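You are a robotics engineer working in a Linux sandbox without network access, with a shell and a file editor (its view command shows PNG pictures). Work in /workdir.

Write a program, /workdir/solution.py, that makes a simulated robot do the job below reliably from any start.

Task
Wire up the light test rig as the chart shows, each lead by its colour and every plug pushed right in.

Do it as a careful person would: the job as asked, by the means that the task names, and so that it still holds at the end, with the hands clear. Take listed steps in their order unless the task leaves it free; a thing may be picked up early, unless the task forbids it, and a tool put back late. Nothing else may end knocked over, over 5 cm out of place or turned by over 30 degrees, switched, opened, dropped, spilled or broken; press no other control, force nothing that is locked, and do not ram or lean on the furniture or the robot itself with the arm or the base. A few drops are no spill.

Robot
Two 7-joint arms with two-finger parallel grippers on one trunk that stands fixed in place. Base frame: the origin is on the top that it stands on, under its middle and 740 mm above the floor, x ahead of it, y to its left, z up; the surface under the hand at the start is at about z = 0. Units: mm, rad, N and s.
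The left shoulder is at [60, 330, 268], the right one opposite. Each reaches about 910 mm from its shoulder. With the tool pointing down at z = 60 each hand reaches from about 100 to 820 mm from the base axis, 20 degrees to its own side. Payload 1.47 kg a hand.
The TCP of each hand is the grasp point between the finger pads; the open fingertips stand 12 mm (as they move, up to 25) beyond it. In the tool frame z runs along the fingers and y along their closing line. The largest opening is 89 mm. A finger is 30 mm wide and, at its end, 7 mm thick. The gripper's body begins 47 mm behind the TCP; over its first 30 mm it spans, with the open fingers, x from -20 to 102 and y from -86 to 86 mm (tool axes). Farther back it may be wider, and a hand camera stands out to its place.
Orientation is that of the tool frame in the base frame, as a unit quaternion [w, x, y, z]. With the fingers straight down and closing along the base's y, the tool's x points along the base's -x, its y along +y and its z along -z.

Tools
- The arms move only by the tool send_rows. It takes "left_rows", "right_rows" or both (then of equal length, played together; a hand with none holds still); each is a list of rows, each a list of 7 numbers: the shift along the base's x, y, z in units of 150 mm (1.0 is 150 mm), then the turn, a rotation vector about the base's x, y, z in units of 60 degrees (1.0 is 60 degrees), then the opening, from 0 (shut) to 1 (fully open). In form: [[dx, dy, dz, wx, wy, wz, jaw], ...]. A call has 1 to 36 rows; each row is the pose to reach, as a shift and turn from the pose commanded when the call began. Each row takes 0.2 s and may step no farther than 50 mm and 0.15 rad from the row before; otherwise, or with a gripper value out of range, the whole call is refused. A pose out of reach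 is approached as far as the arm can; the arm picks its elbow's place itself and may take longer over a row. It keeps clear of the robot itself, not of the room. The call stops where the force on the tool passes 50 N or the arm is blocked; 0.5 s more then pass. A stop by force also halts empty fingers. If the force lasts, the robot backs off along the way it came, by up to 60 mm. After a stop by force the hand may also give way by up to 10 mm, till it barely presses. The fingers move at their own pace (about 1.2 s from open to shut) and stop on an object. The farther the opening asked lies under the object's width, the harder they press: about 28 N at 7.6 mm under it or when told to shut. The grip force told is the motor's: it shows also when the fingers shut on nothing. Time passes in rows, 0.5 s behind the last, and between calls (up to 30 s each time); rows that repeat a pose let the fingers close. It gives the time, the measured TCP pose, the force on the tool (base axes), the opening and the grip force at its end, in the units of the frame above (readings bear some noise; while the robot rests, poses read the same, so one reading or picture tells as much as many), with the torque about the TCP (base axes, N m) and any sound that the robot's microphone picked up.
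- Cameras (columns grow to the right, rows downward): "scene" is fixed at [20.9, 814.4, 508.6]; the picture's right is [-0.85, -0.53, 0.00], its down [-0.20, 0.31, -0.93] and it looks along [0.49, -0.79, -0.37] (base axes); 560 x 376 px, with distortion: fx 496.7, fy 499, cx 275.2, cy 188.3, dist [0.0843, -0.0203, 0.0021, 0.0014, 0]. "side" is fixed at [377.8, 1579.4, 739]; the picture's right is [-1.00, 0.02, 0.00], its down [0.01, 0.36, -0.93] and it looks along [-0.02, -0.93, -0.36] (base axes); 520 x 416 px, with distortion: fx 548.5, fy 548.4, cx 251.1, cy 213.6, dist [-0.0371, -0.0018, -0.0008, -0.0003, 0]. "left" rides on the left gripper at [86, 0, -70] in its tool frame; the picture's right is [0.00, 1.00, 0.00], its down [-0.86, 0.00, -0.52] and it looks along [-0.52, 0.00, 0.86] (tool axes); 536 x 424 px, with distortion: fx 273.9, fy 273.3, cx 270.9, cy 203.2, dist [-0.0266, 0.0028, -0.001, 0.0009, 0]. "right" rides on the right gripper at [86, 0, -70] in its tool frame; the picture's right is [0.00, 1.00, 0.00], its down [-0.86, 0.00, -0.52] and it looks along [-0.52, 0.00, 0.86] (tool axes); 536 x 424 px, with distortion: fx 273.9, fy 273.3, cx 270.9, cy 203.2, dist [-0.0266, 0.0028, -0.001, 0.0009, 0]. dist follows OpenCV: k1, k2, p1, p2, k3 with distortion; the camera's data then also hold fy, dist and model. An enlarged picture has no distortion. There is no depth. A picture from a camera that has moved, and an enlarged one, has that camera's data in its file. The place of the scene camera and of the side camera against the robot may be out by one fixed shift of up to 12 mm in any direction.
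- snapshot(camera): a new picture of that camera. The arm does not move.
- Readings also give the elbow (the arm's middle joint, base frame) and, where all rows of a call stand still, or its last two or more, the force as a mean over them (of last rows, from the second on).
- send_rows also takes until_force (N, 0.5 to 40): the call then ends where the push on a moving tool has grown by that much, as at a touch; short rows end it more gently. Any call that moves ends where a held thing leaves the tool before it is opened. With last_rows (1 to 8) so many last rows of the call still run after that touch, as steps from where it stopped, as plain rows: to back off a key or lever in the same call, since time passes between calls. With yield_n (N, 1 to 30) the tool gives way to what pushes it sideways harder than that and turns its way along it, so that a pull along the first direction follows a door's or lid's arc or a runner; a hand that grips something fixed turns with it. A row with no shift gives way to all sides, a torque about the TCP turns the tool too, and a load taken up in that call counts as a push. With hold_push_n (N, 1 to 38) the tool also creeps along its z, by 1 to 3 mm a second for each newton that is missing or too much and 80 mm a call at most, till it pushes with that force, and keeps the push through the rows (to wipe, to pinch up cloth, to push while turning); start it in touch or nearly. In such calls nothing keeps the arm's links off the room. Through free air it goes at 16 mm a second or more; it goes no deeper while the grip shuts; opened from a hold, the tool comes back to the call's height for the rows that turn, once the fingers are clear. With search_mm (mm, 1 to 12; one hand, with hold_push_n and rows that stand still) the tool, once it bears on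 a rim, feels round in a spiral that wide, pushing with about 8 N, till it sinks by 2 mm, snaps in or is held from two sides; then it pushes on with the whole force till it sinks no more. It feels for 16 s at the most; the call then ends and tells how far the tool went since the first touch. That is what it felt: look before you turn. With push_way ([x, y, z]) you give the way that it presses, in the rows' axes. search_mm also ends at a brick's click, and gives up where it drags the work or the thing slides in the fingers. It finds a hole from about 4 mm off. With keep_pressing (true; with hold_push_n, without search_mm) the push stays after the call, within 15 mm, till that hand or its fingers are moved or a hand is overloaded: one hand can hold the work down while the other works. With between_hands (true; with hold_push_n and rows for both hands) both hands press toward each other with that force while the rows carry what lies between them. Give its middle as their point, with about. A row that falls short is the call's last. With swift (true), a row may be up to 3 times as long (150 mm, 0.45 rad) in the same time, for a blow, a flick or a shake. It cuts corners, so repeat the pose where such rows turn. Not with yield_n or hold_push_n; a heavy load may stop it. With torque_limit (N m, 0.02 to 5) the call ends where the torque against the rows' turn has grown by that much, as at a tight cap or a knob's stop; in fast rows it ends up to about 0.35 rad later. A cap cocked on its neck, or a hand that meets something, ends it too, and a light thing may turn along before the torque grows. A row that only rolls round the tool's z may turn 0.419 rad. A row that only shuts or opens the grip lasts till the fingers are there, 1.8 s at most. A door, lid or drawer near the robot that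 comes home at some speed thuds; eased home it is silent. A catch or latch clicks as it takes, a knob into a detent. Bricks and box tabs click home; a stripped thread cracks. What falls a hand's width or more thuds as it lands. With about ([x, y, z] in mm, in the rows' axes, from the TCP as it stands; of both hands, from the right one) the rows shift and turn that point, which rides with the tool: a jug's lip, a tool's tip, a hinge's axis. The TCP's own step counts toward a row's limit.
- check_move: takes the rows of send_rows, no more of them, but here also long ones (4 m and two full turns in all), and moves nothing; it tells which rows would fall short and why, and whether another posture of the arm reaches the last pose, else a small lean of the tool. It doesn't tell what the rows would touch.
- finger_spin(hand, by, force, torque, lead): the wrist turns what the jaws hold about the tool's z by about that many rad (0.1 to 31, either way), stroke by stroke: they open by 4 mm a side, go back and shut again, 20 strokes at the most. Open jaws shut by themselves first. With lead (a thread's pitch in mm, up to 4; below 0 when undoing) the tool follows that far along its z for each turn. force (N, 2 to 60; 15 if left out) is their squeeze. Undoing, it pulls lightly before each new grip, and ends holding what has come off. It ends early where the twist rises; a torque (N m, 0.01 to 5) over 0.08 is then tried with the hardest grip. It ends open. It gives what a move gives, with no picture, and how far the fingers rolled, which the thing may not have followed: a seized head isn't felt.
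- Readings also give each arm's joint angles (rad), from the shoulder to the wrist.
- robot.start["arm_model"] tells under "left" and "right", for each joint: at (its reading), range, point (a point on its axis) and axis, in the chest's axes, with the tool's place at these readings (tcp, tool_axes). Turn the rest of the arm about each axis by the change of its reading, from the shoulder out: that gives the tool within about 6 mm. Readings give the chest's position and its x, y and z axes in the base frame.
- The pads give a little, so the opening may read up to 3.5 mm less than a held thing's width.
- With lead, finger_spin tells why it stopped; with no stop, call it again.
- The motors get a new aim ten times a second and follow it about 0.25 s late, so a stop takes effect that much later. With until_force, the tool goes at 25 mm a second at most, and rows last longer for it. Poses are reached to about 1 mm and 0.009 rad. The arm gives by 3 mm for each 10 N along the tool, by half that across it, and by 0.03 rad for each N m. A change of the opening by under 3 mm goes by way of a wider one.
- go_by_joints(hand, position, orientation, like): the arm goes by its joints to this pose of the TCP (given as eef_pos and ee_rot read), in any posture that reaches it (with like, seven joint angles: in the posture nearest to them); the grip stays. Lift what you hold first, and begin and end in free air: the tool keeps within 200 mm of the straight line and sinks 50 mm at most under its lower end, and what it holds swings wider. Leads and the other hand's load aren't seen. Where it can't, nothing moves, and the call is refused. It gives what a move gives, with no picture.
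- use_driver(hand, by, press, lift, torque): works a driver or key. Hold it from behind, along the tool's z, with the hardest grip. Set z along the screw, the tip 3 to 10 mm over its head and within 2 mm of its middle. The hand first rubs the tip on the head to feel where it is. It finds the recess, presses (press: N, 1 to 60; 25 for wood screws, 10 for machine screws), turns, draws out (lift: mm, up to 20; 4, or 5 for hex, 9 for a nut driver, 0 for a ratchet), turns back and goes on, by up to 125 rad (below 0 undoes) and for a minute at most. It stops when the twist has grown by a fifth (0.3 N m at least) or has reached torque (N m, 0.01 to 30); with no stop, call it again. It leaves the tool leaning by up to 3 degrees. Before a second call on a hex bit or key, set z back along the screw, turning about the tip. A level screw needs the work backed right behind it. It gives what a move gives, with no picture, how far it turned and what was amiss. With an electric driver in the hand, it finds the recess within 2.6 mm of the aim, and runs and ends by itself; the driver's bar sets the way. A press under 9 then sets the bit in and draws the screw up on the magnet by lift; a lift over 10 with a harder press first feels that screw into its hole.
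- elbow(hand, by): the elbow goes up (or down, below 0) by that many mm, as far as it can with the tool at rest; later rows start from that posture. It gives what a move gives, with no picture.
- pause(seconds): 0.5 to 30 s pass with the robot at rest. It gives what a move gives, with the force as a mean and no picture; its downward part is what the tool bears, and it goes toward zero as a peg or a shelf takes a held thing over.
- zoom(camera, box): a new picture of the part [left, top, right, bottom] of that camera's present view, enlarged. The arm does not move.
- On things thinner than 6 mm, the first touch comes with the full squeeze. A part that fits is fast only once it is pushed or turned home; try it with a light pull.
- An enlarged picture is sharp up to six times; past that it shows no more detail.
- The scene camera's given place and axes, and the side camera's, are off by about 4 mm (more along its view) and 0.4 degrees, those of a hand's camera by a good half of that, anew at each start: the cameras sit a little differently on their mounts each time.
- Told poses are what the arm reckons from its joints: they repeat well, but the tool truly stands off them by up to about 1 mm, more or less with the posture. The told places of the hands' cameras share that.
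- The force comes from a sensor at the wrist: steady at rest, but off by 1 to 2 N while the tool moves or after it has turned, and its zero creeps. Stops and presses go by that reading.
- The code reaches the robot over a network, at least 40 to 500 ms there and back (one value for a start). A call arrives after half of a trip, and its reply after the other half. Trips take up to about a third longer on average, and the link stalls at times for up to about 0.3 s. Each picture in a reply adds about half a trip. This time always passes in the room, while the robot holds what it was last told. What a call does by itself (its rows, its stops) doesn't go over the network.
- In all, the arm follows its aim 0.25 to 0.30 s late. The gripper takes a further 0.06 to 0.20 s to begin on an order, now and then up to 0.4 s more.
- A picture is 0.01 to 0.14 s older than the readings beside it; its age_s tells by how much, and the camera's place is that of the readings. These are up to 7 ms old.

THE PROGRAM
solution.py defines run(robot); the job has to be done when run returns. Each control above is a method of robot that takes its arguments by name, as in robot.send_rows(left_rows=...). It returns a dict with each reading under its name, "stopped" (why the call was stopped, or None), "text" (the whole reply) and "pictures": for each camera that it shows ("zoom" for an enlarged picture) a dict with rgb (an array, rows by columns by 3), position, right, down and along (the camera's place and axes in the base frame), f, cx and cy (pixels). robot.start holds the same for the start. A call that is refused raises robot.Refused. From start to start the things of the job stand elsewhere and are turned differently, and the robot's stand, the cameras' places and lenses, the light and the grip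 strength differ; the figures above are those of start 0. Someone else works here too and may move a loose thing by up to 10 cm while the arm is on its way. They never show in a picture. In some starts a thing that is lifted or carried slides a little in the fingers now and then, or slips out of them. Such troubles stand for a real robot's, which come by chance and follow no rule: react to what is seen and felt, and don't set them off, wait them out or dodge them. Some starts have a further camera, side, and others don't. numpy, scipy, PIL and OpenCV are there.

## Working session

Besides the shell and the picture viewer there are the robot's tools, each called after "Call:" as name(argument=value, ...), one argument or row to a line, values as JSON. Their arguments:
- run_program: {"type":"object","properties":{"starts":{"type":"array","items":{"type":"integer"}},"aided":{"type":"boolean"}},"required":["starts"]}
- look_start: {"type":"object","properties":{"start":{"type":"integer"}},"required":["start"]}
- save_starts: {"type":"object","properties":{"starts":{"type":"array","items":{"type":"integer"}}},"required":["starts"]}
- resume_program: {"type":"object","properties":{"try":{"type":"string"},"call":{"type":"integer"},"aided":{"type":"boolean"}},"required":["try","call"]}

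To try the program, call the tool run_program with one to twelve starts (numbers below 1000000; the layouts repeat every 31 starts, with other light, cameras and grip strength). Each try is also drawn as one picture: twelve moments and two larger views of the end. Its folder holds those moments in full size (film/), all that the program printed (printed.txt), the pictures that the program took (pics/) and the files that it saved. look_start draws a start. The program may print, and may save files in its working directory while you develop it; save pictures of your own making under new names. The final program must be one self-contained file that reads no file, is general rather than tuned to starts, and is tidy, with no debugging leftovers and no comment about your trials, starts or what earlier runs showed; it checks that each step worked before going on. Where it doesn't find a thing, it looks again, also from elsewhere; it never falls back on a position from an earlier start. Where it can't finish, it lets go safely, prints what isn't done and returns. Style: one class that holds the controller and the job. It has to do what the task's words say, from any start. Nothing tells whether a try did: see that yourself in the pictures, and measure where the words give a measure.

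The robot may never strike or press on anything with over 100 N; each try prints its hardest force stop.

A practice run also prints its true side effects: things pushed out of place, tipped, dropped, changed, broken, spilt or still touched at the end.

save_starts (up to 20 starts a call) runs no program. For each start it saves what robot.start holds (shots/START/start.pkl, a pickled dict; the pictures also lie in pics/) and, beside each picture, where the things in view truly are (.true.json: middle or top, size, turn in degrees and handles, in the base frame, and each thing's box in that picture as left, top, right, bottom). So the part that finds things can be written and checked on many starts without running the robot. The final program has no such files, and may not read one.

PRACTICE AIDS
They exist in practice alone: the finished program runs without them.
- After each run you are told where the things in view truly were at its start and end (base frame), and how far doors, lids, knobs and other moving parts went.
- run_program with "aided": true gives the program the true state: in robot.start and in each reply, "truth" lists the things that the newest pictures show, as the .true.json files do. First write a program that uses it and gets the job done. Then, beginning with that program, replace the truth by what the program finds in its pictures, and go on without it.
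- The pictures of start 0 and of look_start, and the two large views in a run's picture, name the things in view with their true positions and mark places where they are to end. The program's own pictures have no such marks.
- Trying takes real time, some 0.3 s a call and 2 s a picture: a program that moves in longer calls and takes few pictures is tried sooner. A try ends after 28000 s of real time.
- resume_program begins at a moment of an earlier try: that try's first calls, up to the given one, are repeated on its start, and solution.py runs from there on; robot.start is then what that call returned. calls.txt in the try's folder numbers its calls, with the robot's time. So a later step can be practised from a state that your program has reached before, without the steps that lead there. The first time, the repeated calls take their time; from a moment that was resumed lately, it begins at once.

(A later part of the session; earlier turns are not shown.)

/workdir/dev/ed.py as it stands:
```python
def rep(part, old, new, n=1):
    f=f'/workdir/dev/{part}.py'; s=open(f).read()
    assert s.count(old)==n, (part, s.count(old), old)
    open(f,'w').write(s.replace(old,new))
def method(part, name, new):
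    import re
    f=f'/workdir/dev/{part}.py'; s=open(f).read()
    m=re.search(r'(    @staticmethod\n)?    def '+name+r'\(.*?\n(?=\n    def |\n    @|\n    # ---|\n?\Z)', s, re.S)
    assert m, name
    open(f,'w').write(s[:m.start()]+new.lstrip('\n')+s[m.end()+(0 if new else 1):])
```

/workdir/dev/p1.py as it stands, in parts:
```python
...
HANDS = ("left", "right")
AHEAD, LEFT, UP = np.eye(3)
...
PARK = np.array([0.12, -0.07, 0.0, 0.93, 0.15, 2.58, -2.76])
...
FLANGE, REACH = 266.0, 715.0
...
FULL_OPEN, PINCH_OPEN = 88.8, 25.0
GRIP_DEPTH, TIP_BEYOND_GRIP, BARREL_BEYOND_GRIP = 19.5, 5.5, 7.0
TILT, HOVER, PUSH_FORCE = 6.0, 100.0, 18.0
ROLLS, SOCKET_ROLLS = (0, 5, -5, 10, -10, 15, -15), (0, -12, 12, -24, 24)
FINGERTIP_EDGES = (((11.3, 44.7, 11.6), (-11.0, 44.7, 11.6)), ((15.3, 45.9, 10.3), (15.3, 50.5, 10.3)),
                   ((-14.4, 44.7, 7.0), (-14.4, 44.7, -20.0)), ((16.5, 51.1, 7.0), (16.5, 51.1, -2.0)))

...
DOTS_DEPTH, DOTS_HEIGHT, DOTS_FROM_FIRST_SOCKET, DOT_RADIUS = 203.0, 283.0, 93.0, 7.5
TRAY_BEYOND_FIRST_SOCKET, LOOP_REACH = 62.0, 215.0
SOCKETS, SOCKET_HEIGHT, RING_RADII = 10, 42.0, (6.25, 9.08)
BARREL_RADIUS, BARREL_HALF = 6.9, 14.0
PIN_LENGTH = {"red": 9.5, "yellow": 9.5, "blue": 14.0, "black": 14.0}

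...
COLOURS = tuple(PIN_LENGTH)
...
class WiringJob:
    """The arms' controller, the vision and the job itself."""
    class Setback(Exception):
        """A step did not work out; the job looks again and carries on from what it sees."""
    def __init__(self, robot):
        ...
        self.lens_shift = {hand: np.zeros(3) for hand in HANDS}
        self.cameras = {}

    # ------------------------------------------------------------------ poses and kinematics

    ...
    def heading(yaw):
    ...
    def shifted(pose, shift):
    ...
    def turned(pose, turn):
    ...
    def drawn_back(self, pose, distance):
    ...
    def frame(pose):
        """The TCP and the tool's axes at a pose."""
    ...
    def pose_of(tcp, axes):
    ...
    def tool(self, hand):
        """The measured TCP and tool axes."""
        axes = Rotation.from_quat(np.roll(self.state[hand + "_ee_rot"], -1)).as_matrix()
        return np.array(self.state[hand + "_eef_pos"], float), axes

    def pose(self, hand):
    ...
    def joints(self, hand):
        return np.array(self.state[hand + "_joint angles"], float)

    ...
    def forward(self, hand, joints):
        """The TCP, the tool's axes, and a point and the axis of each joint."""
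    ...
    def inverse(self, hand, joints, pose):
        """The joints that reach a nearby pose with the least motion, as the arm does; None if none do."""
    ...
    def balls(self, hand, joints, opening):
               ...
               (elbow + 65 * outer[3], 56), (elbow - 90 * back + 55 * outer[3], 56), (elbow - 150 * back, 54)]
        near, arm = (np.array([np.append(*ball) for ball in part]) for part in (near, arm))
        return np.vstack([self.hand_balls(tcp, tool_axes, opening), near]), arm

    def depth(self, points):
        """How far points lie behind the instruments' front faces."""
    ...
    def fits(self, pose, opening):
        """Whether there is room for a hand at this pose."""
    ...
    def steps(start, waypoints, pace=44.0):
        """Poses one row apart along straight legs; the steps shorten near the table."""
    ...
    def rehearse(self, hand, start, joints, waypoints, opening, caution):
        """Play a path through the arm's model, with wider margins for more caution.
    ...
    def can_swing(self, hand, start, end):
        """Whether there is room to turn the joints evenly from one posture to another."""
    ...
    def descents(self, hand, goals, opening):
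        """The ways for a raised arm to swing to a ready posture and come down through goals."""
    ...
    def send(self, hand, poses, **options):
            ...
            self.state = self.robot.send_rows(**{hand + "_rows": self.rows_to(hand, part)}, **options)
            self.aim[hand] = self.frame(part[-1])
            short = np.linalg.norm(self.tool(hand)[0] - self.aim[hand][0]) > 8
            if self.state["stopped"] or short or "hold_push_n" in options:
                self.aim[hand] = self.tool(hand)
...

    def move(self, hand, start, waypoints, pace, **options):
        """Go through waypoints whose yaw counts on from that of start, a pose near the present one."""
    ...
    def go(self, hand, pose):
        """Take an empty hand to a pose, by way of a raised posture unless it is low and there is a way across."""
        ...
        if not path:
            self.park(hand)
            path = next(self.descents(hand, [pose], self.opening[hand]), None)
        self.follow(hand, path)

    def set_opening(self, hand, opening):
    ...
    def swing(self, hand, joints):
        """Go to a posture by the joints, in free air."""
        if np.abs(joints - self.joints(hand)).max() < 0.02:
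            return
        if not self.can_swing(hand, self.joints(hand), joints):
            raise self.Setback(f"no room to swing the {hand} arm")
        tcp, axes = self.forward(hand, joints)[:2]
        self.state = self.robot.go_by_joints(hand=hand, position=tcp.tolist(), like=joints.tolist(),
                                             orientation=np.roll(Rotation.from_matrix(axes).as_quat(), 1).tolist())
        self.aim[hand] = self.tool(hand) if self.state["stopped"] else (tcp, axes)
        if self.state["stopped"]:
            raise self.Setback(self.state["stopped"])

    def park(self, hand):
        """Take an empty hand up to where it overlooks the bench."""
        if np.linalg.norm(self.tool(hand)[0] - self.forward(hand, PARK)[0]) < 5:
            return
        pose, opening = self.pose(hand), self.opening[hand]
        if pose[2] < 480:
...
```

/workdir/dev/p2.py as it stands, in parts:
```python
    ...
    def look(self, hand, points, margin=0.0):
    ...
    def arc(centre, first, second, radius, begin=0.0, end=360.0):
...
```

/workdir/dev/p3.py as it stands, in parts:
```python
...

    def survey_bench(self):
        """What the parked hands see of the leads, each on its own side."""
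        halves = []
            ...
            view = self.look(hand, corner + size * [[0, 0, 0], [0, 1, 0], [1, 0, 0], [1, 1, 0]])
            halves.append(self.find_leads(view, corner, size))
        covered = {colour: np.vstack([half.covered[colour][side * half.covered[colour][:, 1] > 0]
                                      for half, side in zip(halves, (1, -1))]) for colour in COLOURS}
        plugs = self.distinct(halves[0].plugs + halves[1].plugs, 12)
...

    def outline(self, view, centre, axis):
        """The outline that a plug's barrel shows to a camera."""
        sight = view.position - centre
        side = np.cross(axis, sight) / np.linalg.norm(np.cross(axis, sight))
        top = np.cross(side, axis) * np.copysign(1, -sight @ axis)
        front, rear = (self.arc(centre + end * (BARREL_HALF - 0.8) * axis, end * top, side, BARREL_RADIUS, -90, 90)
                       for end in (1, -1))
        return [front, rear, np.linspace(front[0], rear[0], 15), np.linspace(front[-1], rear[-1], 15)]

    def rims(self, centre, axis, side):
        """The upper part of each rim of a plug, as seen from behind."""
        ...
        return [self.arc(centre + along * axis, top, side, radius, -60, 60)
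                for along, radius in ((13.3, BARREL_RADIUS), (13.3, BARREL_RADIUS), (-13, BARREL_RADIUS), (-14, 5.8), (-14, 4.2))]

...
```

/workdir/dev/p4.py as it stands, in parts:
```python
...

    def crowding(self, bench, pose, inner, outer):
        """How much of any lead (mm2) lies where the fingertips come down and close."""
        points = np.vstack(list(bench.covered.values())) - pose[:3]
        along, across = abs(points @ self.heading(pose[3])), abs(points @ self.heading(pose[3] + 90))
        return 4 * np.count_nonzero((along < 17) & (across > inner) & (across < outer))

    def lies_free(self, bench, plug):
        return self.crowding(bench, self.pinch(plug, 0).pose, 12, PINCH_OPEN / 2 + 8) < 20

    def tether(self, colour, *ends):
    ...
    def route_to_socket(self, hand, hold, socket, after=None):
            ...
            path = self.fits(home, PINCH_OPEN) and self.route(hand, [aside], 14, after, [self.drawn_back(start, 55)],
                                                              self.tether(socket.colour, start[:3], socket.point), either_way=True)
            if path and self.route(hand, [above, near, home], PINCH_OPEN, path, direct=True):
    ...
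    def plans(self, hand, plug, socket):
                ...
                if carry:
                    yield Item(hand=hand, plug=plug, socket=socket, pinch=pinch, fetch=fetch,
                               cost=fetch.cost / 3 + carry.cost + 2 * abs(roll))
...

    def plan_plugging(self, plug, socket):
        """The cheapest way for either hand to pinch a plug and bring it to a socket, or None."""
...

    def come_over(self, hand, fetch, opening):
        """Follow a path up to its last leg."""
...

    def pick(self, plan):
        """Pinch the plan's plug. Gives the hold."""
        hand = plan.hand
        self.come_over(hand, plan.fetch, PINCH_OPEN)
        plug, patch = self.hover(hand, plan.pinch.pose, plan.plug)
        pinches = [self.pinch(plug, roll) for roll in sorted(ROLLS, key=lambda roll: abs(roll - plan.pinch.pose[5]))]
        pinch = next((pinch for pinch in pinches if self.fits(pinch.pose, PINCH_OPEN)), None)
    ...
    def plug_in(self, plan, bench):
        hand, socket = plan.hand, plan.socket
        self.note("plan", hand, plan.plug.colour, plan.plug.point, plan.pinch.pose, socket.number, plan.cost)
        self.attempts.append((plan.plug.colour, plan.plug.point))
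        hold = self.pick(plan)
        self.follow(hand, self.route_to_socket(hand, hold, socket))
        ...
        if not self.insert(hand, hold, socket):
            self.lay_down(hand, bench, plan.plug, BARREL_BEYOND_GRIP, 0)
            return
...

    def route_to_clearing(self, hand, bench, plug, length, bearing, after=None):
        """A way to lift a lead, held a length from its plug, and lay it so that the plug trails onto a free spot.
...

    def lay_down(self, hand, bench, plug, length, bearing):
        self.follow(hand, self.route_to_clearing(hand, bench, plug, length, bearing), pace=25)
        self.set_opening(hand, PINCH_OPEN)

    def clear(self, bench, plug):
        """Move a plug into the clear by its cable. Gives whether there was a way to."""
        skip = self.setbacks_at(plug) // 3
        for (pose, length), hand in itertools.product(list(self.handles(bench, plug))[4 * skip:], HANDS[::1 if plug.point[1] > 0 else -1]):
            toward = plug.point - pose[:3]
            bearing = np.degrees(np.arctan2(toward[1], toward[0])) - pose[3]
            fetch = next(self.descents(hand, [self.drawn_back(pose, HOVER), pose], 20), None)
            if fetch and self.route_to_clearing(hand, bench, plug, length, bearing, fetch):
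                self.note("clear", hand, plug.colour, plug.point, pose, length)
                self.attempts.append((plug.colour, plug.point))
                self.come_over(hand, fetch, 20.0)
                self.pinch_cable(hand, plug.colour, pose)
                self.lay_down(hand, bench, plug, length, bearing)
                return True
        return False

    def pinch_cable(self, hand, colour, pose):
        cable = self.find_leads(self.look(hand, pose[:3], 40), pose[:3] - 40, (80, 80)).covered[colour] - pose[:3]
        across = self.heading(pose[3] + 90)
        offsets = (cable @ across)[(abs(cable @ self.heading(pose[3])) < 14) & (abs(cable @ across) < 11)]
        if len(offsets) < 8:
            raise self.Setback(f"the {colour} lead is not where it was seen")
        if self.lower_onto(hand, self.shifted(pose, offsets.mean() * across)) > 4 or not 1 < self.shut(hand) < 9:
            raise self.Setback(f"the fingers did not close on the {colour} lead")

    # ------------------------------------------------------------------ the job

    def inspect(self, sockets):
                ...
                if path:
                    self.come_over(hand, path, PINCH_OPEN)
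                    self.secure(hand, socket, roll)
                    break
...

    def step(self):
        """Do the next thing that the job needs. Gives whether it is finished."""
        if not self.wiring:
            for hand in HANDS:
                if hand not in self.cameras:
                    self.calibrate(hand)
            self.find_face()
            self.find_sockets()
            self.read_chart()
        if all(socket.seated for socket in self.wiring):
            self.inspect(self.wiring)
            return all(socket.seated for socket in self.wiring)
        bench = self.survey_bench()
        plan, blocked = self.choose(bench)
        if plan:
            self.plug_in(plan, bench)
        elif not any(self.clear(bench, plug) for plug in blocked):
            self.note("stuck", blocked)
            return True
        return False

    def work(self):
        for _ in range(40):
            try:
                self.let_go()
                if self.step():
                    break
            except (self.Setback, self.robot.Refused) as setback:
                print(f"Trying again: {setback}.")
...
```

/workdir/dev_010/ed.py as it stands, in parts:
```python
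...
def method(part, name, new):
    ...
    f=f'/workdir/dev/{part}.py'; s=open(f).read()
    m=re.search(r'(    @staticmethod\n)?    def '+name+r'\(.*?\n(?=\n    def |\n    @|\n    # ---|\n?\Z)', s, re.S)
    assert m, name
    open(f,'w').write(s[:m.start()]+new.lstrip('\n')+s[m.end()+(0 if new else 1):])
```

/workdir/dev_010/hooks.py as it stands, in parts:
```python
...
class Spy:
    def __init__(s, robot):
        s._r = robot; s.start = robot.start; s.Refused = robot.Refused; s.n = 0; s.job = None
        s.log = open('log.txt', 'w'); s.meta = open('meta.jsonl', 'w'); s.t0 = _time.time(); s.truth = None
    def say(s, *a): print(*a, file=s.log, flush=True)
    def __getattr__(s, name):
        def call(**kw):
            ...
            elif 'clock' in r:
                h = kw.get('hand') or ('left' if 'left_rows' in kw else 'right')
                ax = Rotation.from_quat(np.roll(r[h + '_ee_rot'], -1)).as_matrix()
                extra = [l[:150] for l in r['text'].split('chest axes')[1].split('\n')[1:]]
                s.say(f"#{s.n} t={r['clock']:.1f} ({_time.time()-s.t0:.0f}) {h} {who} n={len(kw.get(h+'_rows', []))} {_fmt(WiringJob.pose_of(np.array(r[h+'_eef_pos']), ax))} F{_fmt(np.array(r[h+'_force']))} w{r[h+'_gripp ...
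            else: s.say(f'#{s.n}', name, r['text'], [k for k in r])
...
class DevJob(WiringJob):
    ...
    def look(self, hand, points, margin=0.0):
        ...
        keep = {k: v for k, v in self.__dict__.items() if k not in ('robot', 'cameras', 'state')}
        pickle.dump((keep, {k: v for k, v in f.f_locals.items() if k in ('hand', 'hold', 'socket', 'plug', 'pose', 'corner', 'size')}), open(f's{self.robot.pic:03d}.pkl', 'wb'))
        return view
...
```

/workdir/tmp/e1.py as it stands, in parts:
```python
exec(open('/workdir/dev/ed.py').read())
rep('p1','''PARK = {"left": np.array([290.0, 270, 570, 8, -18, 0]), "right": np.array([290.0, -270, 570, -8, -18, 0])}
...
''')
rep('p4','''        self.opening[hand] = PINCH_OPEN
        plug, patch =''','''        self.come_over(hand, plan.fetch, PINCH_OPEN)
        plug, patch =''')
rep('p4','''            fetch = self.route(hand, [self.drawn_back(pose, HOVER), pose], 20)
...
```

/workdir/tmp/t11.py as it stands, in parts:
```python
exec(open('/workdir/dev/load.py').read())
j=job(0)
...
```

```bash
cd /workdir && cat > dev/fake.py <<'EOF'
exec(open('/workdir/dev/load.py').read())
from lay import things
import time
SY=np.array([310,250,160,100,40,-60,-120,-180,-290,-350]); SC='red - red yellow black yellow - blue blue black'.split()
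class Fake:
    class Refused(Exception): pass
    def __init__(s,n): s.start=start(n); s.st=dict(s.start); s.least=1e9; s.rows=0
    def put(s,h,q):
        tcp,ax=s.j.forward(h,q)[:2]; s.st=dict(s.st); s.st.update({h+'_joint angles':q,h+'_eef_pos':tcp,h+'_ee_rot':np.roll(Rotation.from_matrix(ax).as_quat(),1),'stopped':None}); return s.st
    def go_by_joints(s,hand,like,**k): return s.put(hand,np.array(like))
    def send_rows(s,**k):
        h='left' if 'left_rows' in k else 'right'; tcp,ax=s.j.aim[h]; q=s.j.joints(h)
        for r in np.array(k[h+'_rows']):
            q=s.j.inverse(h,q,s.j.pose_of(tcp+150*r[:3],Rotation.from_rotvec(60*r[3:6],degrees=True).as_matrix()@ax)); s.rows+=1
        return s.put(h,q)
def layout(s):
    T=things(s); f=[t for t in T if 'fuse' in t['name']]
    face,shift=(round((max(t['centre'][0] for t in f)+82)/5)*5,round((min(t['centre'][1] for t in f)-454)/50)*50) if f and s!=7 else (455,0)
    plugs=[]
    for c in COLOURS:
        lead=[t for t in T if t['name']==c+' lead'][0]
        for t in T:
            if t['name']==c+' plug':
                p=np.array(t['centre']); e=min(np.array(lead['corners'])[[0,-1]],key=lambda e:np.linalg.norm(e-p))
                plugs.append(Item(colour=c,point=p,yaw=np.degrees(np.arctan2(*(p-e)[1::-1]))))
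    return face,shift,plugs
def world(s,face,shift,parked=True):
    r=Fake(s); j=r.j=WiringJob(r)
    for h in HANDS: j.park(h)
    j.face=Item(point=face*AHEAD,inward=AHEAD,along=LEFT,yaw=0,wall=-590+shift)
    if parked: known(j,face,shift)
    return j
def known(j,face,shift):
    j.sockets=[Item(point=np.array([face,y+shift,42.])) for y in SY]
    j.wiring=[Item(point=s.point,number=k+1,colour=c,seated=False) for k,(s,c) in enumerate(zip(j.sockets,SC)) if c!='-']
EOF
cat > tmp/cov.py <<'EOF'
exec(open('/workdir/dev/fake.py').read())
for s in map(int,sys.argv[1:]):
    face,shift,plugs=layout(s); t0=time.time()
    j=world(s,face,shift,False); print('==',s,face,shift)
    for a in (160,-190):
        try: j.go('left',j.facing(100,a,230,8))
        except j.Setback as e: print('look',a,e)
    known(j,face,shift)
    try: j.go("left", j.facing(min(120, face - 300), min(217+shift, 160), 400, 45))
    except j.Setback as e: print('chart',e)
    j.park('left')
    for p in plugs:
        line=f'{p.colour:6} {p.point[:2]} {p.yaw:4.0f} '
        for so in j.wiring:
            if so.colour!=p.colour: continue
            line+=f' | s{so.number} '
            for h in HANDS:
                pl=next(j.plans(h,p,so),None)
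                if pl:
                    c=j.route_to_socket(h,pl.pinch.hold,so,pl.fetch)
                    line+=f'{h[0]}:{pl.cost:3.0f} r{pl.pinch.pose[5]:.0f} t{pl.fetch.ready[2]:.0f} R{c.end[5]:.0f} T{c.end[3]-c.start[3]:.0f}'.ljust(24)
                else: line+=f'{h[0]}: -'.ljust(24)
        print(line)
    print('time',round(time.time()-t0,1))
EOF
python3 tmp/cov.py 0 1 5 6 8 12 13 14 15
```

```text
== 0 455 0
red    [ 225. -178.]   93  | s1 l: 22 r0 t-1 R0 T-93    r: -                     | s3 l: 20 r0 t0 R0 T-93     r: 57 r5 t1 R0 T267     
red    [ 265. -176.]   93  | s1 l: 22 r0 t-1 R0 T-93    r: -                     | s3 l: 20 r0 t0 R0 T-93     r: 47 r0 t0 R0 T267     
yellow [315. -22.]  -80  | s4 l: 44 r0 t0 R0 T-280    r: 18 r0 t0 R0 T80       | s6 l: 44 r0 t0 R0 T-280    r: 18 r0 t0 R0 T80      
yellow [354. -15.]  -67  | s4 l: 45 r0 t0 R0 T-293    r: 17 r0 t0 R0 T67       | s6 l: 45 r0 t0 R0 T-293    r: 17 r0 t0 R0 T67      
blue   [ 363. -148.]   88  | s8 l: 19 r0 t0 R0 T-88     r: 44 r0 t0 R0 T272      | s9 l: 19 r0 t0 R0 T-88     r: 44 r0 t0 R0 T272     
blue   [ 403. -150.]   28  | s8 l: 13 r0 t0 R0 T-28     r: -                     | s9 l: 13 r0 t0 R0 T-28     r: -                    
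black  [229. -51.]  -76  | s5 l: 47 r0 t0 R0 T-284    r: 18 r0 t0 R0 T76       | s10 l: -                    r: 44 r0 t1 R0 T-284    
black  [266. -36.]  -68  | s5 l: 55 r-5 t0 R0 T-292   r: 17 r0 t0 R0 T68       | s10 l: -                    r: 45 r0 t1 R0 T-292    
time 5.9
== 1 455 0
red    [ 210. -102.]   68  | s1 l: 23 r0 t0 R0 T-68     r: -                     | s3 l: 17 r0 t0 R0 T-68     r: 47 r0 t1 R0 T292     
red    [ 248. -116.]    7  | s1 l: 20 r0 t-1 R0 T-7     r: -                     | s3 l: 17 r0 t0 R0 T-7      r: 18 r0 t0 R0 T-7      
yellow [359. 126.] -114  | s4 l: 39 r0 t0 R0 T-246    r: 23 r0 t0 R0 T114      | s6 l: 39 r0 t0 R0 T-246    r: 23 r0 t0 R0 T114     
yellow [395. 109.]  -54  | s4 l: 50 r0 t0 R0 T-306    r: 17 r0 t0 R0 T54       | s6 l: 50 r0 t0 R0 T-306    r: 17 r0 t0 R0 T54      
blue   [345. -99.]   57  | s8 l: 16 r0 t0 R0 T-57     r: 46 r0 t0 R0 T303      | s9 l: 16 r0 t0 R0 T-57     r: 46 r0 t0 R0 T303     
blue   [ 378. -122.]   -4  | s8 l: 10 r0 t0 R0 T4       r: 10 r0 t0 R0 T4        | s9 l: 12 r0 t0 R0 T4       r: 12 r0 t-1 R0 T4      
black  [306.  42.]  -80  | s5 l: 44 r0 t0 R0 T-280    r: 18 r0 t0 R0 T80       | s10 l: -                    r: 44 r0 t-1 R0 T-280   
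black  [344.  54.]  -72  | s5 l: 45 r0 t0 R0 T-288    r: 17 r0 t0 R0 T72       | s10 l: -                    r: 46 r0 t1 R0 T-288    
time 4.8
== 5 355 50
red    [137. -53.]  111  | s1 l: 26 r0 t0 R0 T-111    r: -                     | s3 l: 22 r0 t0 R0 T-111    r: 40 r0 t1 R0 T249     
red    [175. -39.]  108  | s1 l: 26 r0 t0 R0 T-108    r: -                     | s3 l: 22 r0 t0 R0 T-108    r: 40 r0 t0 R0 T252     
yellow [263.  89.]  -90  | s4 l: 42 r0 t0 R0 T-270    r: 20 r0 t0 R0 T90       | s6 l: 42 r0 t0 R0 T-270    r: 20 r0 t0 R0 T90      
yellow [303.  89.]  -77  | s4 l: 70 r10 t1 R0 T-283   r: 43 r10 t0 R0 T77      | s6 l: -                    r: -                    
blue   [255. -14.]  117  | s8 l: 23 r0 t0 R0 T-117    r: 41 r0 t0 R0 T243      | s9 l: 23 r0 t0 R0 T-117    r: 42 r0 t1 R0 T243     
blue   [291.   4.]  118  | s8 l: -                    r: -                     | s9 l: 45 r-10 t-1 R0 T-118 r: -                    
black  [124. 139.] -114  | s5 l: 64 r-10 t1 R0 T-246  r: 23 r0 t0 R0 T114      | s10 l: -                    r: -                    
black  [160. 123.]  -56  | s5 l: 38 r10 t-1 R0 T56    r: 15 r0 t0 R0 T56       | s10 l: 43 r10 t-1 R0 T56    r: -                    
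time 8.1
== 6 455 -100
red    [ 248. -277.]   90  | s1 l: 23 r0 t0 R0 T-90     r: 65 r10 t0 R0 T270     | s3 l: 21 r0 t0 R0 T-90     r: 65 r10 t0 R0 T270    
red    [ 288. -278.]   90  | s1 l: 23 r0 t0 R0 T-90     r: 50 r0 t1 R0 T270      | s3 l: 21 r0 t0 R0 T-90     r: 50 r0 t1 R0 T270     
yellow [349. -67.]  -74  | s4 l: 44 r0 t0 R0 T-286    r: 18 r0 t0 R0 T74       | s6 l: 44 r0 t0 R0 T-286    r: 18 r0 t0 R0 T74      
yellow [387. -56.]  -61  | s4 l: 49 r0 t0 R0 T-299    r: 16 r0 t0 R0 T61       | s6 l: 49 r0 t0 R0 T-299    r: 16 r0 t0 R0 T61      
blue   [ 355. -213.]   97  | s8 l: 21 r0 t0 R0 T-97     r: 42 r0 t0 R0 T263      | s9 l: -                    r: 42 r0 t0 R0 T263     
blue   [ 395. -208.]   97  | s8 l: -                    r: -                     | s9 l: -                    r: 68 r-10 t0 R0 T263   
black  [ 227. -106.]  -92  | s5 l: 42 r0 t0 R0 T-268    r: 20 r0 t0 R0 T92       | s10 l: -                    r: 23 r0 t0 R0 T92      
black  [ 266. -109.]  -35  | s5 l: 13 r0 t0 R0 T35      r: 13 r0 t0 R0 T35       | s10 l: -                    r: 49 r0 t0 R0 T-325    
time 4.9
== 8 405 -50
red    [ 85. -71.]   98  | s1 l: 25 r0 t0 R0 T-98     r: 55 r0 t1 R0 T262      | s3 l: 26 r0 t0 R0 T-98     r: 56 r0 t1 R0 T262     
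red    [125. -66.]   98  | s1 l: 21 r0 t0 R0 T-98     r: 46 r0 t0 R0 T262      | s3 l: 21 r0 t0 R0 T-98     r: 46 r0 t0 R0 T262     
yellow [305. 133.] -103  | s4 l: 41 r0 t0 R0 T-257    r: 21 r0 t0 R0 T103      | s6 l: 41 r0 t0 R0 T-257    r: 21 r0 t0 R0 T103     
yellow [344. 123.]  -42  | s4 l: 50 r0 t1 R0 T-318    r: 14 r0 t0 R0 T42       | s6 l: 50 r0 t1 R0 T-318    r: 14 r0 t0 R0 T42      
blue   [ 268. -151.]   90  | s8 l: 20 r0 t0 R0 T-90     r: 44 r0 t0 R0 T270      | s9 l: -                    r: 44 r0 t0 R0 T270     
blue   [ 308. -151.]   90  | s8 l: 20 r0 t0 R0 T-90     r: 42 r0 t0 R0 T270      | s9 l: -                    r: 42 r0 t0 R0 T270     
black  [187.  11.]  -91  | s5 l: 42 r0 t0 R0 T-269    r: 20 r0 t0 R0 T91       | s10 l: -                    r: 20 r0 t0 R0 T91      
black  [221. -10.]  -85  | s5 l: 43 r0 t0 R0 T-275    r: 19 r0 t0 R0 T85       | s10 l: -                    r: 19 r0 t0 R0 T85      
time 3.8
== 12 455 0
red    [302.  -7.]   93  | s1 l: 42 r0 t1 R0 T267     r: -                     | s3 l: 20 r0 t0 R0 T-93     r: 42 r0 t0 R0 T267     
red    [342.  -5.]   93  | s1 l: 20 r0 t0 R0 T-93     r: -                     | s3 l: 20 r0 t0 R0 T-93     r: 42 r0 t0 R0 T267     
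yellow [388. 102.]  -53  | s4 l: 47 r0 t0 R0 T-307    r: 15 r0 t0 R0 T53       | s6 l: 47 r0 t0 R0 T-307    r: 15 r0 t0 R0 T53      
yellow [420. 126.]  -40  | s4 l: 49 r15 t0 R0 T40     r: 49 r15 t0 R0 T40      | s6 l: -                    r: -                    
blue   [ 400. -123.]   99  | s8 l: -                    r: -                     | s9 l: -                    r: 72 r-10 t0 R0 T261   
blue   [ 440. -118.]   39  | s8 l: -                    r: -                     | s9 l: -                    r: -                    
black  [182. 117.] -105  | s5 l: 58 r0 t1 R0 T-255    r: 22 r0 t0 R0 T105      | s10 l: -                    r: 40 r0 t-1 R0 T-255   
black  [220. 106.]  -47  | s5 l: 50 r0 t1 R0 T-313    r: 14 r0 t0 R0 T47       | s10 l: -                    r: 48 r0 t1 R0 T-313    
time 4.4
== 13 405 -50
red    [ 195. -235.]  126  | s1 l: 24 r0 t0 R0 T-126    r: 70 r15 t1 R0 T234     | s3 l: 24 r0 t0 R0 T-126    r: 70 r15 t1 R0 T234    
red    [ 228. -212.]  125  | s1 l: 24 r0 t0 R0 T-125    r: 52 r5 t1 R0 T235      | s3 l: 24 r0 t0 R0 T-125    r: 52 r5 t1 R0 T235     
yellow [295. -57.]  -86  | s4 l: 43 r0 t0 R0 T-274    r: 19 r0 t0 R0 T86       | s6 l: 43 r0 t0 R0 T-274    r: 19 r0 t0 R0 T86      
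yellow [335. -54.]  -72  | s4 l: 46 r0 t0 R0 T-288    r: 20 r0 t0 R0 T72       | s6 l: 46 r0 t0 R0 T-288    r: 20 r0 t0 R0 T72      
blue   [ 328. -192.]  121  | s8 l: 38 r-5 t-1 R0 T-121  r: 60 r-5 t0 R0 T239     | s9 l: -                    r: 54 r-5 t0 R0 T239    
blue   [ 362. -171.]  120  | s8 l: -                    r: -                     | s9 l: -                    r: -                    
black  [ 227. -137.]  -95  | s5 l: 42 r0 t0 R0 T-265    r: 20 r0 t0 R0 T95       | s10 l: -                    r: 22 r0 t0 R0 T95      
black  [ 267. -136.]  -87  | s5 l: 43 r0 t0 R0 T-273    r: 19 r0 t0 R0 T87       | s10 l: -                    r: 19 r0 t0 R0 T87      
time 5.1
== 14 455 100
red    [168.  44.]   56  | s1 l: 27 r0 t0 R0 T-56     r: -                     | s3 l: 22 r0 t0 R0 T-56     r: 23 r0 t0 R0 T-56     
red    [201.  21.]   -6  | s1 l: 44 r-10 t-1 R0 T6    r: -                     | s3 l: 41 r-10 t-1 R0 T6    r: 41 r-10 t0 R0 T6     
yellow [360. 131.]  -83  | s4 l: 43 r0 t0 R0 T-277    r: 19 r0 t0 R0 T83       | s6 l: 43 r0 t0 R0 T-277    r: 19 r0 t0 R0 T83      
yellow [400. 133.]  -70  | s4 l: 61 r5 t0 R0 T-290    r: 34 r5 t0 R0 T70       | s6 l: 65 r5 t0 R0 T-290    r: 34 r5 t0 R0 T70      
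blue   [397. -37.]  109  | s8 l: -                    r: -                     | s9 l: 46 r-10 t0 R0 T-109  r: 68 r-10 t0 R0 T251   
blue   [434. -23.]   52  | s8 l: -                    r: -                     | s9 l: -                    r: -                    
black  [247. 188.] -117  | s5 l: 45 r0 t1 R0 T-243    r: 23 r0 t0 R0 T117      | s10 l: 45 r0 t1 R0 T-243    r: 23 r0 t0 R0 T117     
black  [283. 176.]  -54  | s5 l: 50 r0 t1 R0 T-306    r: 15 r0 t0 R0 T54       | s10 l: 49 r0 t1 R0 T-306    r: 20 r0 t0 R0 T54      
time 3.5
== 15 355 0
red    [ 93. -73.]   85  | s1 l: 25 r0 t0 R0 T-85     r: 63 r0 t1 R0 T275      | s3 l: 24 r0 t0 R0 T-85     r: 61 r0 t1 R0 T275     
red    [133. -77.]   22  | s1 l: 30 r5 t0 R0 T-22     r: 38 r5 t1 R0 T-22      | s3 l: 27 r5 t0 R0 T-22     r: 36 r5 t1 R0 T-22     
yellow [255.   7.]  -95  | s4 l: 42 r0 t0 R0 T-265    r: 20 r0 t0 R0 T95       | s6 l: 42 r0 t0 R0 T-265    r: 20 r0 t0 R0 T95      
yellow [295.   4.]  -33  | s4 l: 13 r0 t0 R0 T33      r: 13 r0 t0 R0 T33       | s6 l: 13 r0 t0 R0 T33      r: 13 r0 t0 R0 T33      
blue   [ 273. -172.]   80  | s8 l: 19 r0 t-1 R0 T-80    r: 46 r0 t1 R0 T280      | s9 l: 19 r0 t0 R0 T-80     r: 25 r0 t1 R0 T-80     
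blue   [ 313. -179.]   20  | s8 l: 13 r0 t0 R0 T-20     r: 16 r0 t0 R0 T-20      | s9 l: 13 r0 t0 R0 T-20     r: 14 r0 t1 R0 T-20     
black  [197. -60.]  -79  | s5 l: 49 r0 t0 R0 T-281    r: 18 r0 t0 R0 T79       | s10 l: -                    r: 51 r0 t1 R0 T-281    
black  [229. -85.]  -74  | s5 l: 54 r-5 t0 R0 T-286   r: 18 r0 t0 R0 T74       | s10 l: -                    r: 29 r0 t0 R0 T74      
time 5.2
```

```bash
cd /workdir && cat > tmp/e2.py <<'EOF'
exec(open('/workdir/dev/ed.py').read())
method('p1','route','''
    def detours(self, hand, begin, end):
        """Sets of waypoints between two poses, the plainest first. A long, low way arches over the leads."""
        middle = (begin + end) / 2
        outward = (middle[:3] - self.arms[hand].point[0]) * [1, 1, 0]
        if middle[2] > 140 or np.linalg.norm(end[:3] - begin[:3]) < 160:
            yield []
        middle[2] = max(middle[2], 140)
        for shift in (-30 * AHEAD, 70 * outward / np.linalg.norm(outward), -90 * AHEAD):
            yield [self.shifted(middle, shift)]
        yield [self.shifted(pose, [-70, 0, 20]) for pose in (begin, end)]

    def route(self, hand, goals, opening, after=None, lead_in=(), allowed=None, direct=False):
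        """A safe path through lead_in and on through goals, or None if there is none. It begins where the hand is,
        or where the route `after` ends."""
        start, joints = (self.pose(hand), self.joints(hand)) if after is None else (after.end, after.joints)
        shoulder = self.arms[hand].point[0]
        if not all(self.fits(goal, opening) and np.linalg.norm(self.drawn_back(goal, FLANGE)[:3] - shoulder) < REACH
                   for goal in goals):
            return None
        begin = lead_in[-1] if len(lead_in) else start
        turn = self.wrap(goals[0][3] - begin[3])
        for turn in [turn] if abs(turn) < 145 else [turn, turn - np.copysign(360, turn)]:
            ahead = [self.turned(goal, begin[3] + turn - goals[0][3]) for goal in goals]
            for via in [[]] if direct else self.detours(hand, begin, ahead[0]):
                waypoints = [*lead_in, *via, *ahead]
                if allowed is None or all(allowed(pose) for pose in self.steps(start, waypoints)):
                    path = self.rehearse(hand, start, joints, waypoints, opening, caution=after is not None)
                    if path is not None:
                        return path
        return None
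''')
rep('p1','''        self.cameras = {}
''','''        self.cameras = {}
        self.bumps = self.idle = 0
''')
rep('p1','''near, arm = (np.array([np.append(*ball) for ball in part]) for part in (near, arm))''',
'''near, arm = (np.array([[*centre, radius + 6 * self.bumps] for centre, radius in part]) for part in (near, arm))''')
rep('p1','''            self.aim[hand] = self.frame(part[-1])
''','''            self.aim[hand] = self.frame(part[-1])
            self.bumps += "blocked" in (self.state["stopped"] or "")
''')
rep('p4',''', either_way=True)''',''')''')
method('p4','crowding','''
    def crowding(self, bench, pose, inner, outer):
        """How much of any lead (mm2) is where the fingertips come down and close."""
        stubs = [self.grid(socket.point, -self.face.inward, np.arange(0, 50, 2), self.face.along, np.arange(-9, 10, 2))
                 for socket in self.wiring if socket.seated]
        points = np.vstack([*bench.covered.values(), np.reshape(stubs, (-1, 3))]) - pose[:3]
        along, across = abs(points @ self.heading(pose[3])), abs(points @ self.heading(pose[3] + 90))
        return 4 * np.count_nonzero((along < 17) & (across > inner) & (across < outer))
''')
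method('p4','plan_plugging','''
    def plan_plugging(self, plugs, sockets):
        """The cheapest way for either hand to bring one of a lead's plugs to one of its sockets, or None.
        The outer socket goes first, as only one hand may reach it, and the lead's ends had better not cross."""
        def cost(plan):
            plug_side = (plan.plug.point - np.mean([plug.point for plug in plugs], axis=0)) @ self.heading(plan.plug.yaw + 90)
            socket_side = (plan.socket.point - np.mean([socket.point for socket in sockets], axis=0)) @ self.face.along
            return plan.cost - 0.15 * abs(plan.socket.point[1]) + 15 * (plug_side * socket_side < 0)

        plans = [next(self.plans(hand, plug, socket), None)
                 for hand, plug, socket in itertools.product(HANDS, plugs, sockets) if plug.free]
        return min(filter(None, plans), key=cost, default=None)
''')
method('p4','choose','''
    def covers(self, colour, plug):
        """How likely a lead's loop, once both its ends are in, is to lie across a loose plug of another lead."""
        ends = [socket.point - 40 * self.face.inward for socket in self.wiring if socket.colour == colour]
        apex = np.mean(ends, axis=0) - (LOOP_REACH - 40) * self.face.inward
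        distance = np.linalg.norm((np.linspace(ends, apex, 20) - plug.point)[..., :2], axis=-1).min()
        return (colour != plug.colour) * np.exp(-(distance / (30 - 0.15 * self.depth(plug.point))) ** 2)

    def leads(self, bench):
        """The colour, loose plugs and free sockets of each unfinished lead, in the order of the work:
        a lead that is begun, then those whose plugs the others would cover."""
        leads = []
        for colour in COLOURS:
            sockets = [socket for socket in self.wiring if socket.colour == colour and not socket.seated]
            plugs = sorted((plug for plug in bench.plugs if plug.colour == colour),
                           key=lambda plug: 0.1 * self.setbacks_at(plug) - plug.score)[:len(sockets)]
            for plug in plugs:
                plug.free = self.lies_free(bench, plug) and self.setbacks_at(plug) % 4 < 2
            if sockets:
                leads.append(Item(colour=colour, plugs=plugs, sockets=sockets))

        def risk(order):
            return sum(self.covers(first.colour, plug) + 10 * (len(first.sockets) > len(later.sockets))
                       for first, later in itertools.combinations(order, 2) for plug in later.plugs)

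        return min(itertools.permutations(leads[::-1]), key=risk)
''')
method('p4','handles','''
    def lengths_along(self, cable, origin):
        """How far along a cable each of its points is from an origin; the way may skip short hidden pieces."""
        tree = cKDTree(np.vstack([origin, cable])[:, :2])
        return dijkstra(tree.sparse_distance_matrix(tree, 18).tocsr(), indices=0)[1:]

    def grips(self, bench, plug):
        """Poses for pinching a plug or else its cable, nearest first, each with the length of lead to the plug."""
        if plug.free:
            yield from ((self.pinch(plug, roll).pose, BARREL_BEYOND_GRIP) for roll in ROLLS)
        cable = bench.covered[plug.colour]
        for other in bench.plugs:
            cable = cable[np.linalg.norm(cable - other.point, axis=1) > 20]
        lengths = 25 + self.lengths_along(cable, plug.point - 25 * self.heading(plug.yaw))
        for length in np.arange(48 + 8 * self.setbacks_at(plug), 300, 8):
            piece = cable[abs(lengths - length) < 10]
            if len(piece) < 8:
                continue
            _, extents, ways = np.linalg.svd(piece - piece.mean(axis=0))
            for turn in (0, 180):
                pose = np.r_[piece.mean(axis=0)[:2], TIP_BEYOND_GRIP - 1, self.yaw_of(ways[0]) + turn, 0, 0]
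                if extents[0] < 9 * len(piece) ** 0.5 and self.crowding(bench, pose, 10, 17) < 30:
                    yield pose, length
''')
method('p4','route_to_clearing','''
    def route_to_clearing(self, hand, bench, plug, length, bearing, yaw, after=None):
        """A way to lift a lead, held a length from its plug, and lay it so that the plug trails onto a free spot
        with a given yaw. The bearing is the plug's direction from the hand, relative to the hand's yaw."""
        start = self.pose(hand) if after is None else after.end
        spots = self.grid(self.face.point, -self.face.inward, np.arange(90, 300, 15), self.face.along, np.arange(-390, 391, 15))
        spots = spots[self.on_open_bench(spots + 70 * self.face.along) & self.on_open_bench(spots - 150 * self.face.along) & (spots[..., 0] > 170)]
        clutter = np.vstack([points for colour, points in bench.covered.items() if colour != plug.colour])
        room = np.minimum(cKDTree(clutter).query(spots)[0], 55)
        options = [Item(point=spot, score=8 * free - np.linalg.norm(spot - start[:3]) - 2 * max(abs(spot[1]) - 180, 0))
                   for spot, free in zip(spots, room)]
        allowed = self.tether(plug.colour, start[:3])
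        for spot in self.distinct([option for option in options if allowed(option.point + 40 * UP)], 35)[:10]:
            end = np.r_[spot.point - length * self.heading(yaw) + 10 * UP, yaw - bearing, start[4], 0]
            top = np.r_[spot.point - min(length, 30) * self.heading(yaw) + (length / 2 + 55) * UP, end[3:]]
            path = self.on_open_bench(end[:3]) and self.route(hand, [top, end], PINCH_OPEN, after, [self.drawn_back(start, 45)], allowed)
            if path:
                return path
        return None
''')
method('p4','lay_down','''
    def lay_down(self, hand, bench, plug, length, bearing):
        """Lay the held lead's plug on a free spot, pointing at the rig if the hand can turn that far."""
        paths = (self.route_to_clearing(hand, bench, plug, length, bearing, self.face.yaw + turn) for turn in LAYING_TURNS)
        path = next(filter(None, paths), None)
        self.follow(hand, path, pace=30, legs=-1)
        self.lower_onto(hand, path.end)
        self.set_opening(hand, PINCH_OPEN)
''')
method('p4','clear','''
    def clear(self, bench, plug):
        """Lay a plug in the clear. Gives whether there was a way to."""
        ways = ((hand, length, self.yaw_of(plug.point - pose[:3]) - pose[3] if length > BARREL_HALF else 0, fetch)
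                for pose, length in self.grips(bench, plug) for hand in HANDS
                for fetch in itertools.islice(self.descents(hand, [self.drawn_back(pose, HOVER), pose], PINCH_OPEN), 1))
        for turn, (hand, length, bearing, fetch) in itertools.product(LAYING_TURNS, itertools.islice(ways, 20)):
            if self.route_to_clearing(hand, bench, plug, length, bearing, self.face.yaw + turn, fetch):
                self.note("clear", hand, plug.colour, plug.point, fetch.end, length, turn)
                self.attempts.append((plug.colour, plug.point))
                (self.pinch_cable if length > BARREL_HALF else self.pick)(hand, plug, fetch)
                self.lay_down(hand, bench, plug, length, bearing)
                return True
        return False

    def hidden_end(self, bench, lead):
        """Where a lead's cable leads away from its known end, as a stand-in for a plug that is not seen."""
        ends = [plug.point for plug in lead.plugs] + [socket.point - 45 * self.face.inward for socket in self.wiring
                                                      if socket.colour == lead.colour and socket.seated]
        cable = bench.covered[lead.colour]
        if len(ends) != 1 or not len(cable):
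            return []
        lengths = np.nan_to_num(self.lengths_along(cable, ends[0]), posinf=0)
        end, before = cable[lengths.argmax()], cable[np.argmin(abs(lengths - lengths.max() + 25))]
        return [Item(colour=lead.colour, point=end, yaw=self.yaw_of(end - before), free=False)]
''')
method('p4','pinch_cable','''
    def pinch_cable(self, hand, plug, fetch):
        """Pinch a plug's cable where the path ends."""
        pose, self.opening[hand] = fetch.end, 20.0
        self.follow(hand, fetch, legs=-1)
        patch = self.find_leads(self.look(hand, pose[:3], 40), pose[:3] - 40, (80, 80))
        cable, across = patch.covered[plug.colour] - pose[:3], self.heading(pose[3] + 90)
        offsets = (cable @ across)[(abs(cable @ self.heading(pose[3])) < 14) & (abs(cable @ across) < 11)]
        if len(offsets) < 8:
            raise self.Setback(f"the {plug.colour} lead is not where it was seen")
        if self.lower_onto(hand, self.shifted(pose, offsets.mean() * across)) > 4 or not 1 < self.shut(hand) < 9:
            raise self.Setback(f"the fingers did not close on the {plug.colour} lead")
''')
method('p4','come_over','')
method('p1','follow','''
    def follow(self, hand, path, pace=44.0, legs=None):
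        """Follow a path, or so many of its legs."""
        if path is None:
            raise self.Setback(f"no safe way for the {hand} arm")
        if path.ready is not None:
            self.swing(hand, path.ready)
        stop = self.move(hand, path.start, path.waypoints[:legs], pace)
        if stop:
            raise self.Setback(stop)
''')
rep('p4','''                    self.come_over(hand, path, PINCH_OPEN)
''','''                    self.opening[hand] = PINCH_OPEN
                    self.follow(hand, path, legs=-1)
''')
rep('p4','''    def pick(self, plan):
        """Pinch the plan's plug. Gives the hold."""
        hand = plan.hand
        self.come_over(hand, plan.fetch, PINCH_OPEN)
        plug, patch = self.hover(hand, plan.pinch.pose, plan.plug)
''','''    def pick(self, hand, plug, fetch):
        """Pinch the plug at which the path ends. Gives the hold."""
        self.opening[hand] = PINCH_OPEN
        self.follow(hand, fetch, legs=-1)
        plug, patch = self.see_plug(hand, plug)
''')
rep('p4','abs(roll - plan.pinch.pose[5])','abs(roll - fetch.end[5])')
method('p4','hover','''
    def see_plug(self, hand, plug):
        """Look again at the plug under the hand, which may have been moved meanwhile. Gives it and its surroundings."""
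        view = self.look(hand, plug.point, 45)
        patch = self.find_leads(view, plug.point - 60, (120, 120))
        self.note("hover", *[(p.colour, p.point[:2], p.yaw, p.score) for p in patch.plugs])
        for seen in patch.plugs:
            if seen.colour == plug.colour and np.linalg.norm(seen.point - plug.point) < 14 and abs(self.wrap(seen.yaw - plug.yaw)) < 25:
                return self.refine_plug(view, seen), patch
        raise self.Setback(f"the {plug.colour} plug is not where it was seen")
''')
rep('p4','hold = self.pick(plan)','hold = self.pick(hand, plan.plug, plan.fetch)')
rep('p4','plan.pinch.pose, socket.number','plan.fetch.end, socket.number')
rep('p4','socket=socket, pinch=pinch, fetch=fetch','socket=socket, fetch=fetch')
rep('p1','''    @staticmethod
    def wrap(angle):''','''    @staticmethod
    def yaw_of(way):
        return np.degrees(np.arctan2(way[1], way[0]))

    @staticmethod
    def wrap(angle):''')
rep('p1','''(0, -12, 12, -24, 24)
''','''(0, -12, 12, -24, 24)
LAYING_TURNS = (0, 45, -45, 90, -90)
''')
rep('p1','62.0, 215.0','62.0, 200.0')
rep('p3','''    def survey_bench(self):
        """What the parked hands see of the leads, each on its own side."""''','''    def survey_bench(self, turn):
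        """What the raised hands see of the leads, each on its own side, with the arms turned inward by an angle."""''')
rep('p3','''            self.park(hand)
            corner =''','''            self.swing(hand, PARK + [turn, 0, 0, 0, 0, 0, turn / 2])
            corner =''')
rep('p3','''            halves.append(self.find_leads(view, corner, size))
''','''            halves.append(self.find_leads(view, corner, size))
            self.park(hand)
''')
rep('p1','''        if np.abs(joints - self.joints(hand)).max() < 0.02:
            return
        if not self.can_swing(hand, self.joints(hand), joints):
            raise self.Setback(f"no room to swing the {hand} arm")
        tcp, axes = self.forward(hand, joints)[:2]
''','''        tcp, axes = self.forward(hand, joints)[:2]
        if np.abs(joints - self.joints(hand)).max() < 0.2 and np.linalg.norm(tcp - self.tool(hand)[0]) < 5:
            return
        if not self.can_swing(hand, self.joints(hand), joints):
            raise self.Setback(f"no room to swing the {hand} arm")
''')
rep('p1','''        if np.linalg.norm(self.tool(hand)[0] - self.forward(hand, PARK)[0]) < 5:
            return
''','')
method('p4','step','''
    def step(self):
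        """Do the next thing that the job needs. Gives whether it is finished."""
        if not self.wiring:
            for hand in HANDS:
                self.calibrate(hand)
            self.find_face()
            self.find_sockets()
            self.read_chart()
            return False
        if all(socket.seated for socket in self.wiring):
            self.inspect(self.wiring)
            return all(socket.seated for socket in self.wiring)
        bench = self.survey_bench(0.45 * (self.idle % 3))
        for lead in self.leads(bench):
            plan = self.plan_plugging(lead.plugs, lead.sockets)
            if plan:
                self.plug_in(plan, bench)
            ends = lead.plugs + (self.hidden_end(bench, lead) if self.idle > 2 else [])
            if plan or any(self.clear(bench, plug) for plug in ends):
                self.idle = 0
                return False
        self.idle += 1
        self.note("idle", self.idle)
        if self.idle == 1:
            self.inspect([socket for socket in self.wiring if not socket.seated])
        return self.idle > 5
''')
# outline: the front rim is square, the rear one chamfered
method('p3','outline','''
    def outline(self, view, centre, axis):
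        """The outline that a plug's barrel shows to a camera."""
        sight = view.position - centre
        side = np.cross(axis, sight) / np.linalg.norm(np.cross(axis, sight))
        top = np.cross(side, axis) * np.copysign(1, -sight @ axis)
        front, rear = (self.arc(centre + end * axis, np.sign(end) * top, side, BARREL_RADIUS, -90, 90)
                       for end in (BARREL_HALF, CHAMFER - BARREL_HALF))
        return [front, rear, np.linspace(front[0], rear[0], 15), np.linspace(front[-1], rear[-1], 15)]
''')
rep('p3','((13.3, BARREL_RADIUS), (13.3, BARREL_RADIUS), (-13, BARREL_RADIUS), (-14, 5.8), (-14, 4.2))','RIMS')
rep('p1','''BARREL_RADIUS, BARREL_HALF = 6.9, 14.0
''','''BARREL_RADIUS, BARREL_HALF, CHAMFER = 6.9, 14.0, 1.2
RIMS = ((14.0, 6.9), (14.0, 6.9), (-12.8, 6.9), (-14.0, 5.8), (-14.0, 4.2))
''')
rep('hooks','''w{r[h+'_gripper_width']} g{r[h+'_grasp_force']} {extra or ''}")''','''w{r[h+'_gripper_width']} q{_fmt(np.round(r[h+'_joint angles'],1)) if name != 'send_rows' or len(kw[h+'_rows']) > 5 else ''} {extra or ''}")''')
rep('hooks','''extra = [l[:150] for l in r['text'].split('chest axes')[1].split('\\n')[1:]]''','''extra = [l[:110] for l in r['text'].split('chest axes')[1].split('\\n')[1:] if l not in s.seen]; s.seen.update(l for l in extra if 'so far' in l)''')
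rep('hooks','s.truth = None','s.truth = None; s.seen = set()')
rep('hooks','''('hand', 'hold', 'socket', 'plug', 'pose', 'corner', 'size')''','''('hand', 'hold', 'socket', 'plug', 'pose', 'corner', 'size', 'middle')''')
EOF
python3 tmp/e2.py && python3 - <<'EOF'
s=open('/workdir/dev/fake.py').read()
s=s.replace("""                plugs.append(Item(colour=c,point=p,yaw=np.degrees(np.arctan2(*(p-e)[1::-1]))))""","""                pp=[np.array(u['centre']) for u in T if u['name']==c+' plug']; d=np.cross(pp[0]-pp[1],UP); d*=np.sign(d@(p-lead['centre']))
                plugs.append(Item(colour=c,point=p,yaw=np.degrees(np.arctan2(d[1],d[0])),free=True,score=1))""")
open('/workdir/dev/fake.py','w').write(s)
s=open('/workdir/tmp/cov.py').read()
s=s.replace("    for p in plugs:\n","    print([l.colour for l in j.leads(Item(plugs=plugs,covered={'red':np.zeros((0,3))}))])\n    for p in plugs:\n")
open('/workdir/tmp/cov.py','w').write(s)
EOF
python3 tmp/cov.py 0 1 5 6 12 13 14 | sed 's/  */ /g'
```

```text
== 0 455 0
['red', 'blue', 'yellow', 'black']Traceback (most recent call last):
  File "/workdir/tmp/cov.py", line 21, in <module>
    c=j.route_to_socket(h,pl.pinch.hold,so,pl.fetch)
                          ^^^^^^^^
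AttributeError: 'types.SimpleNamespace' object has no attribute 'pinch'
```

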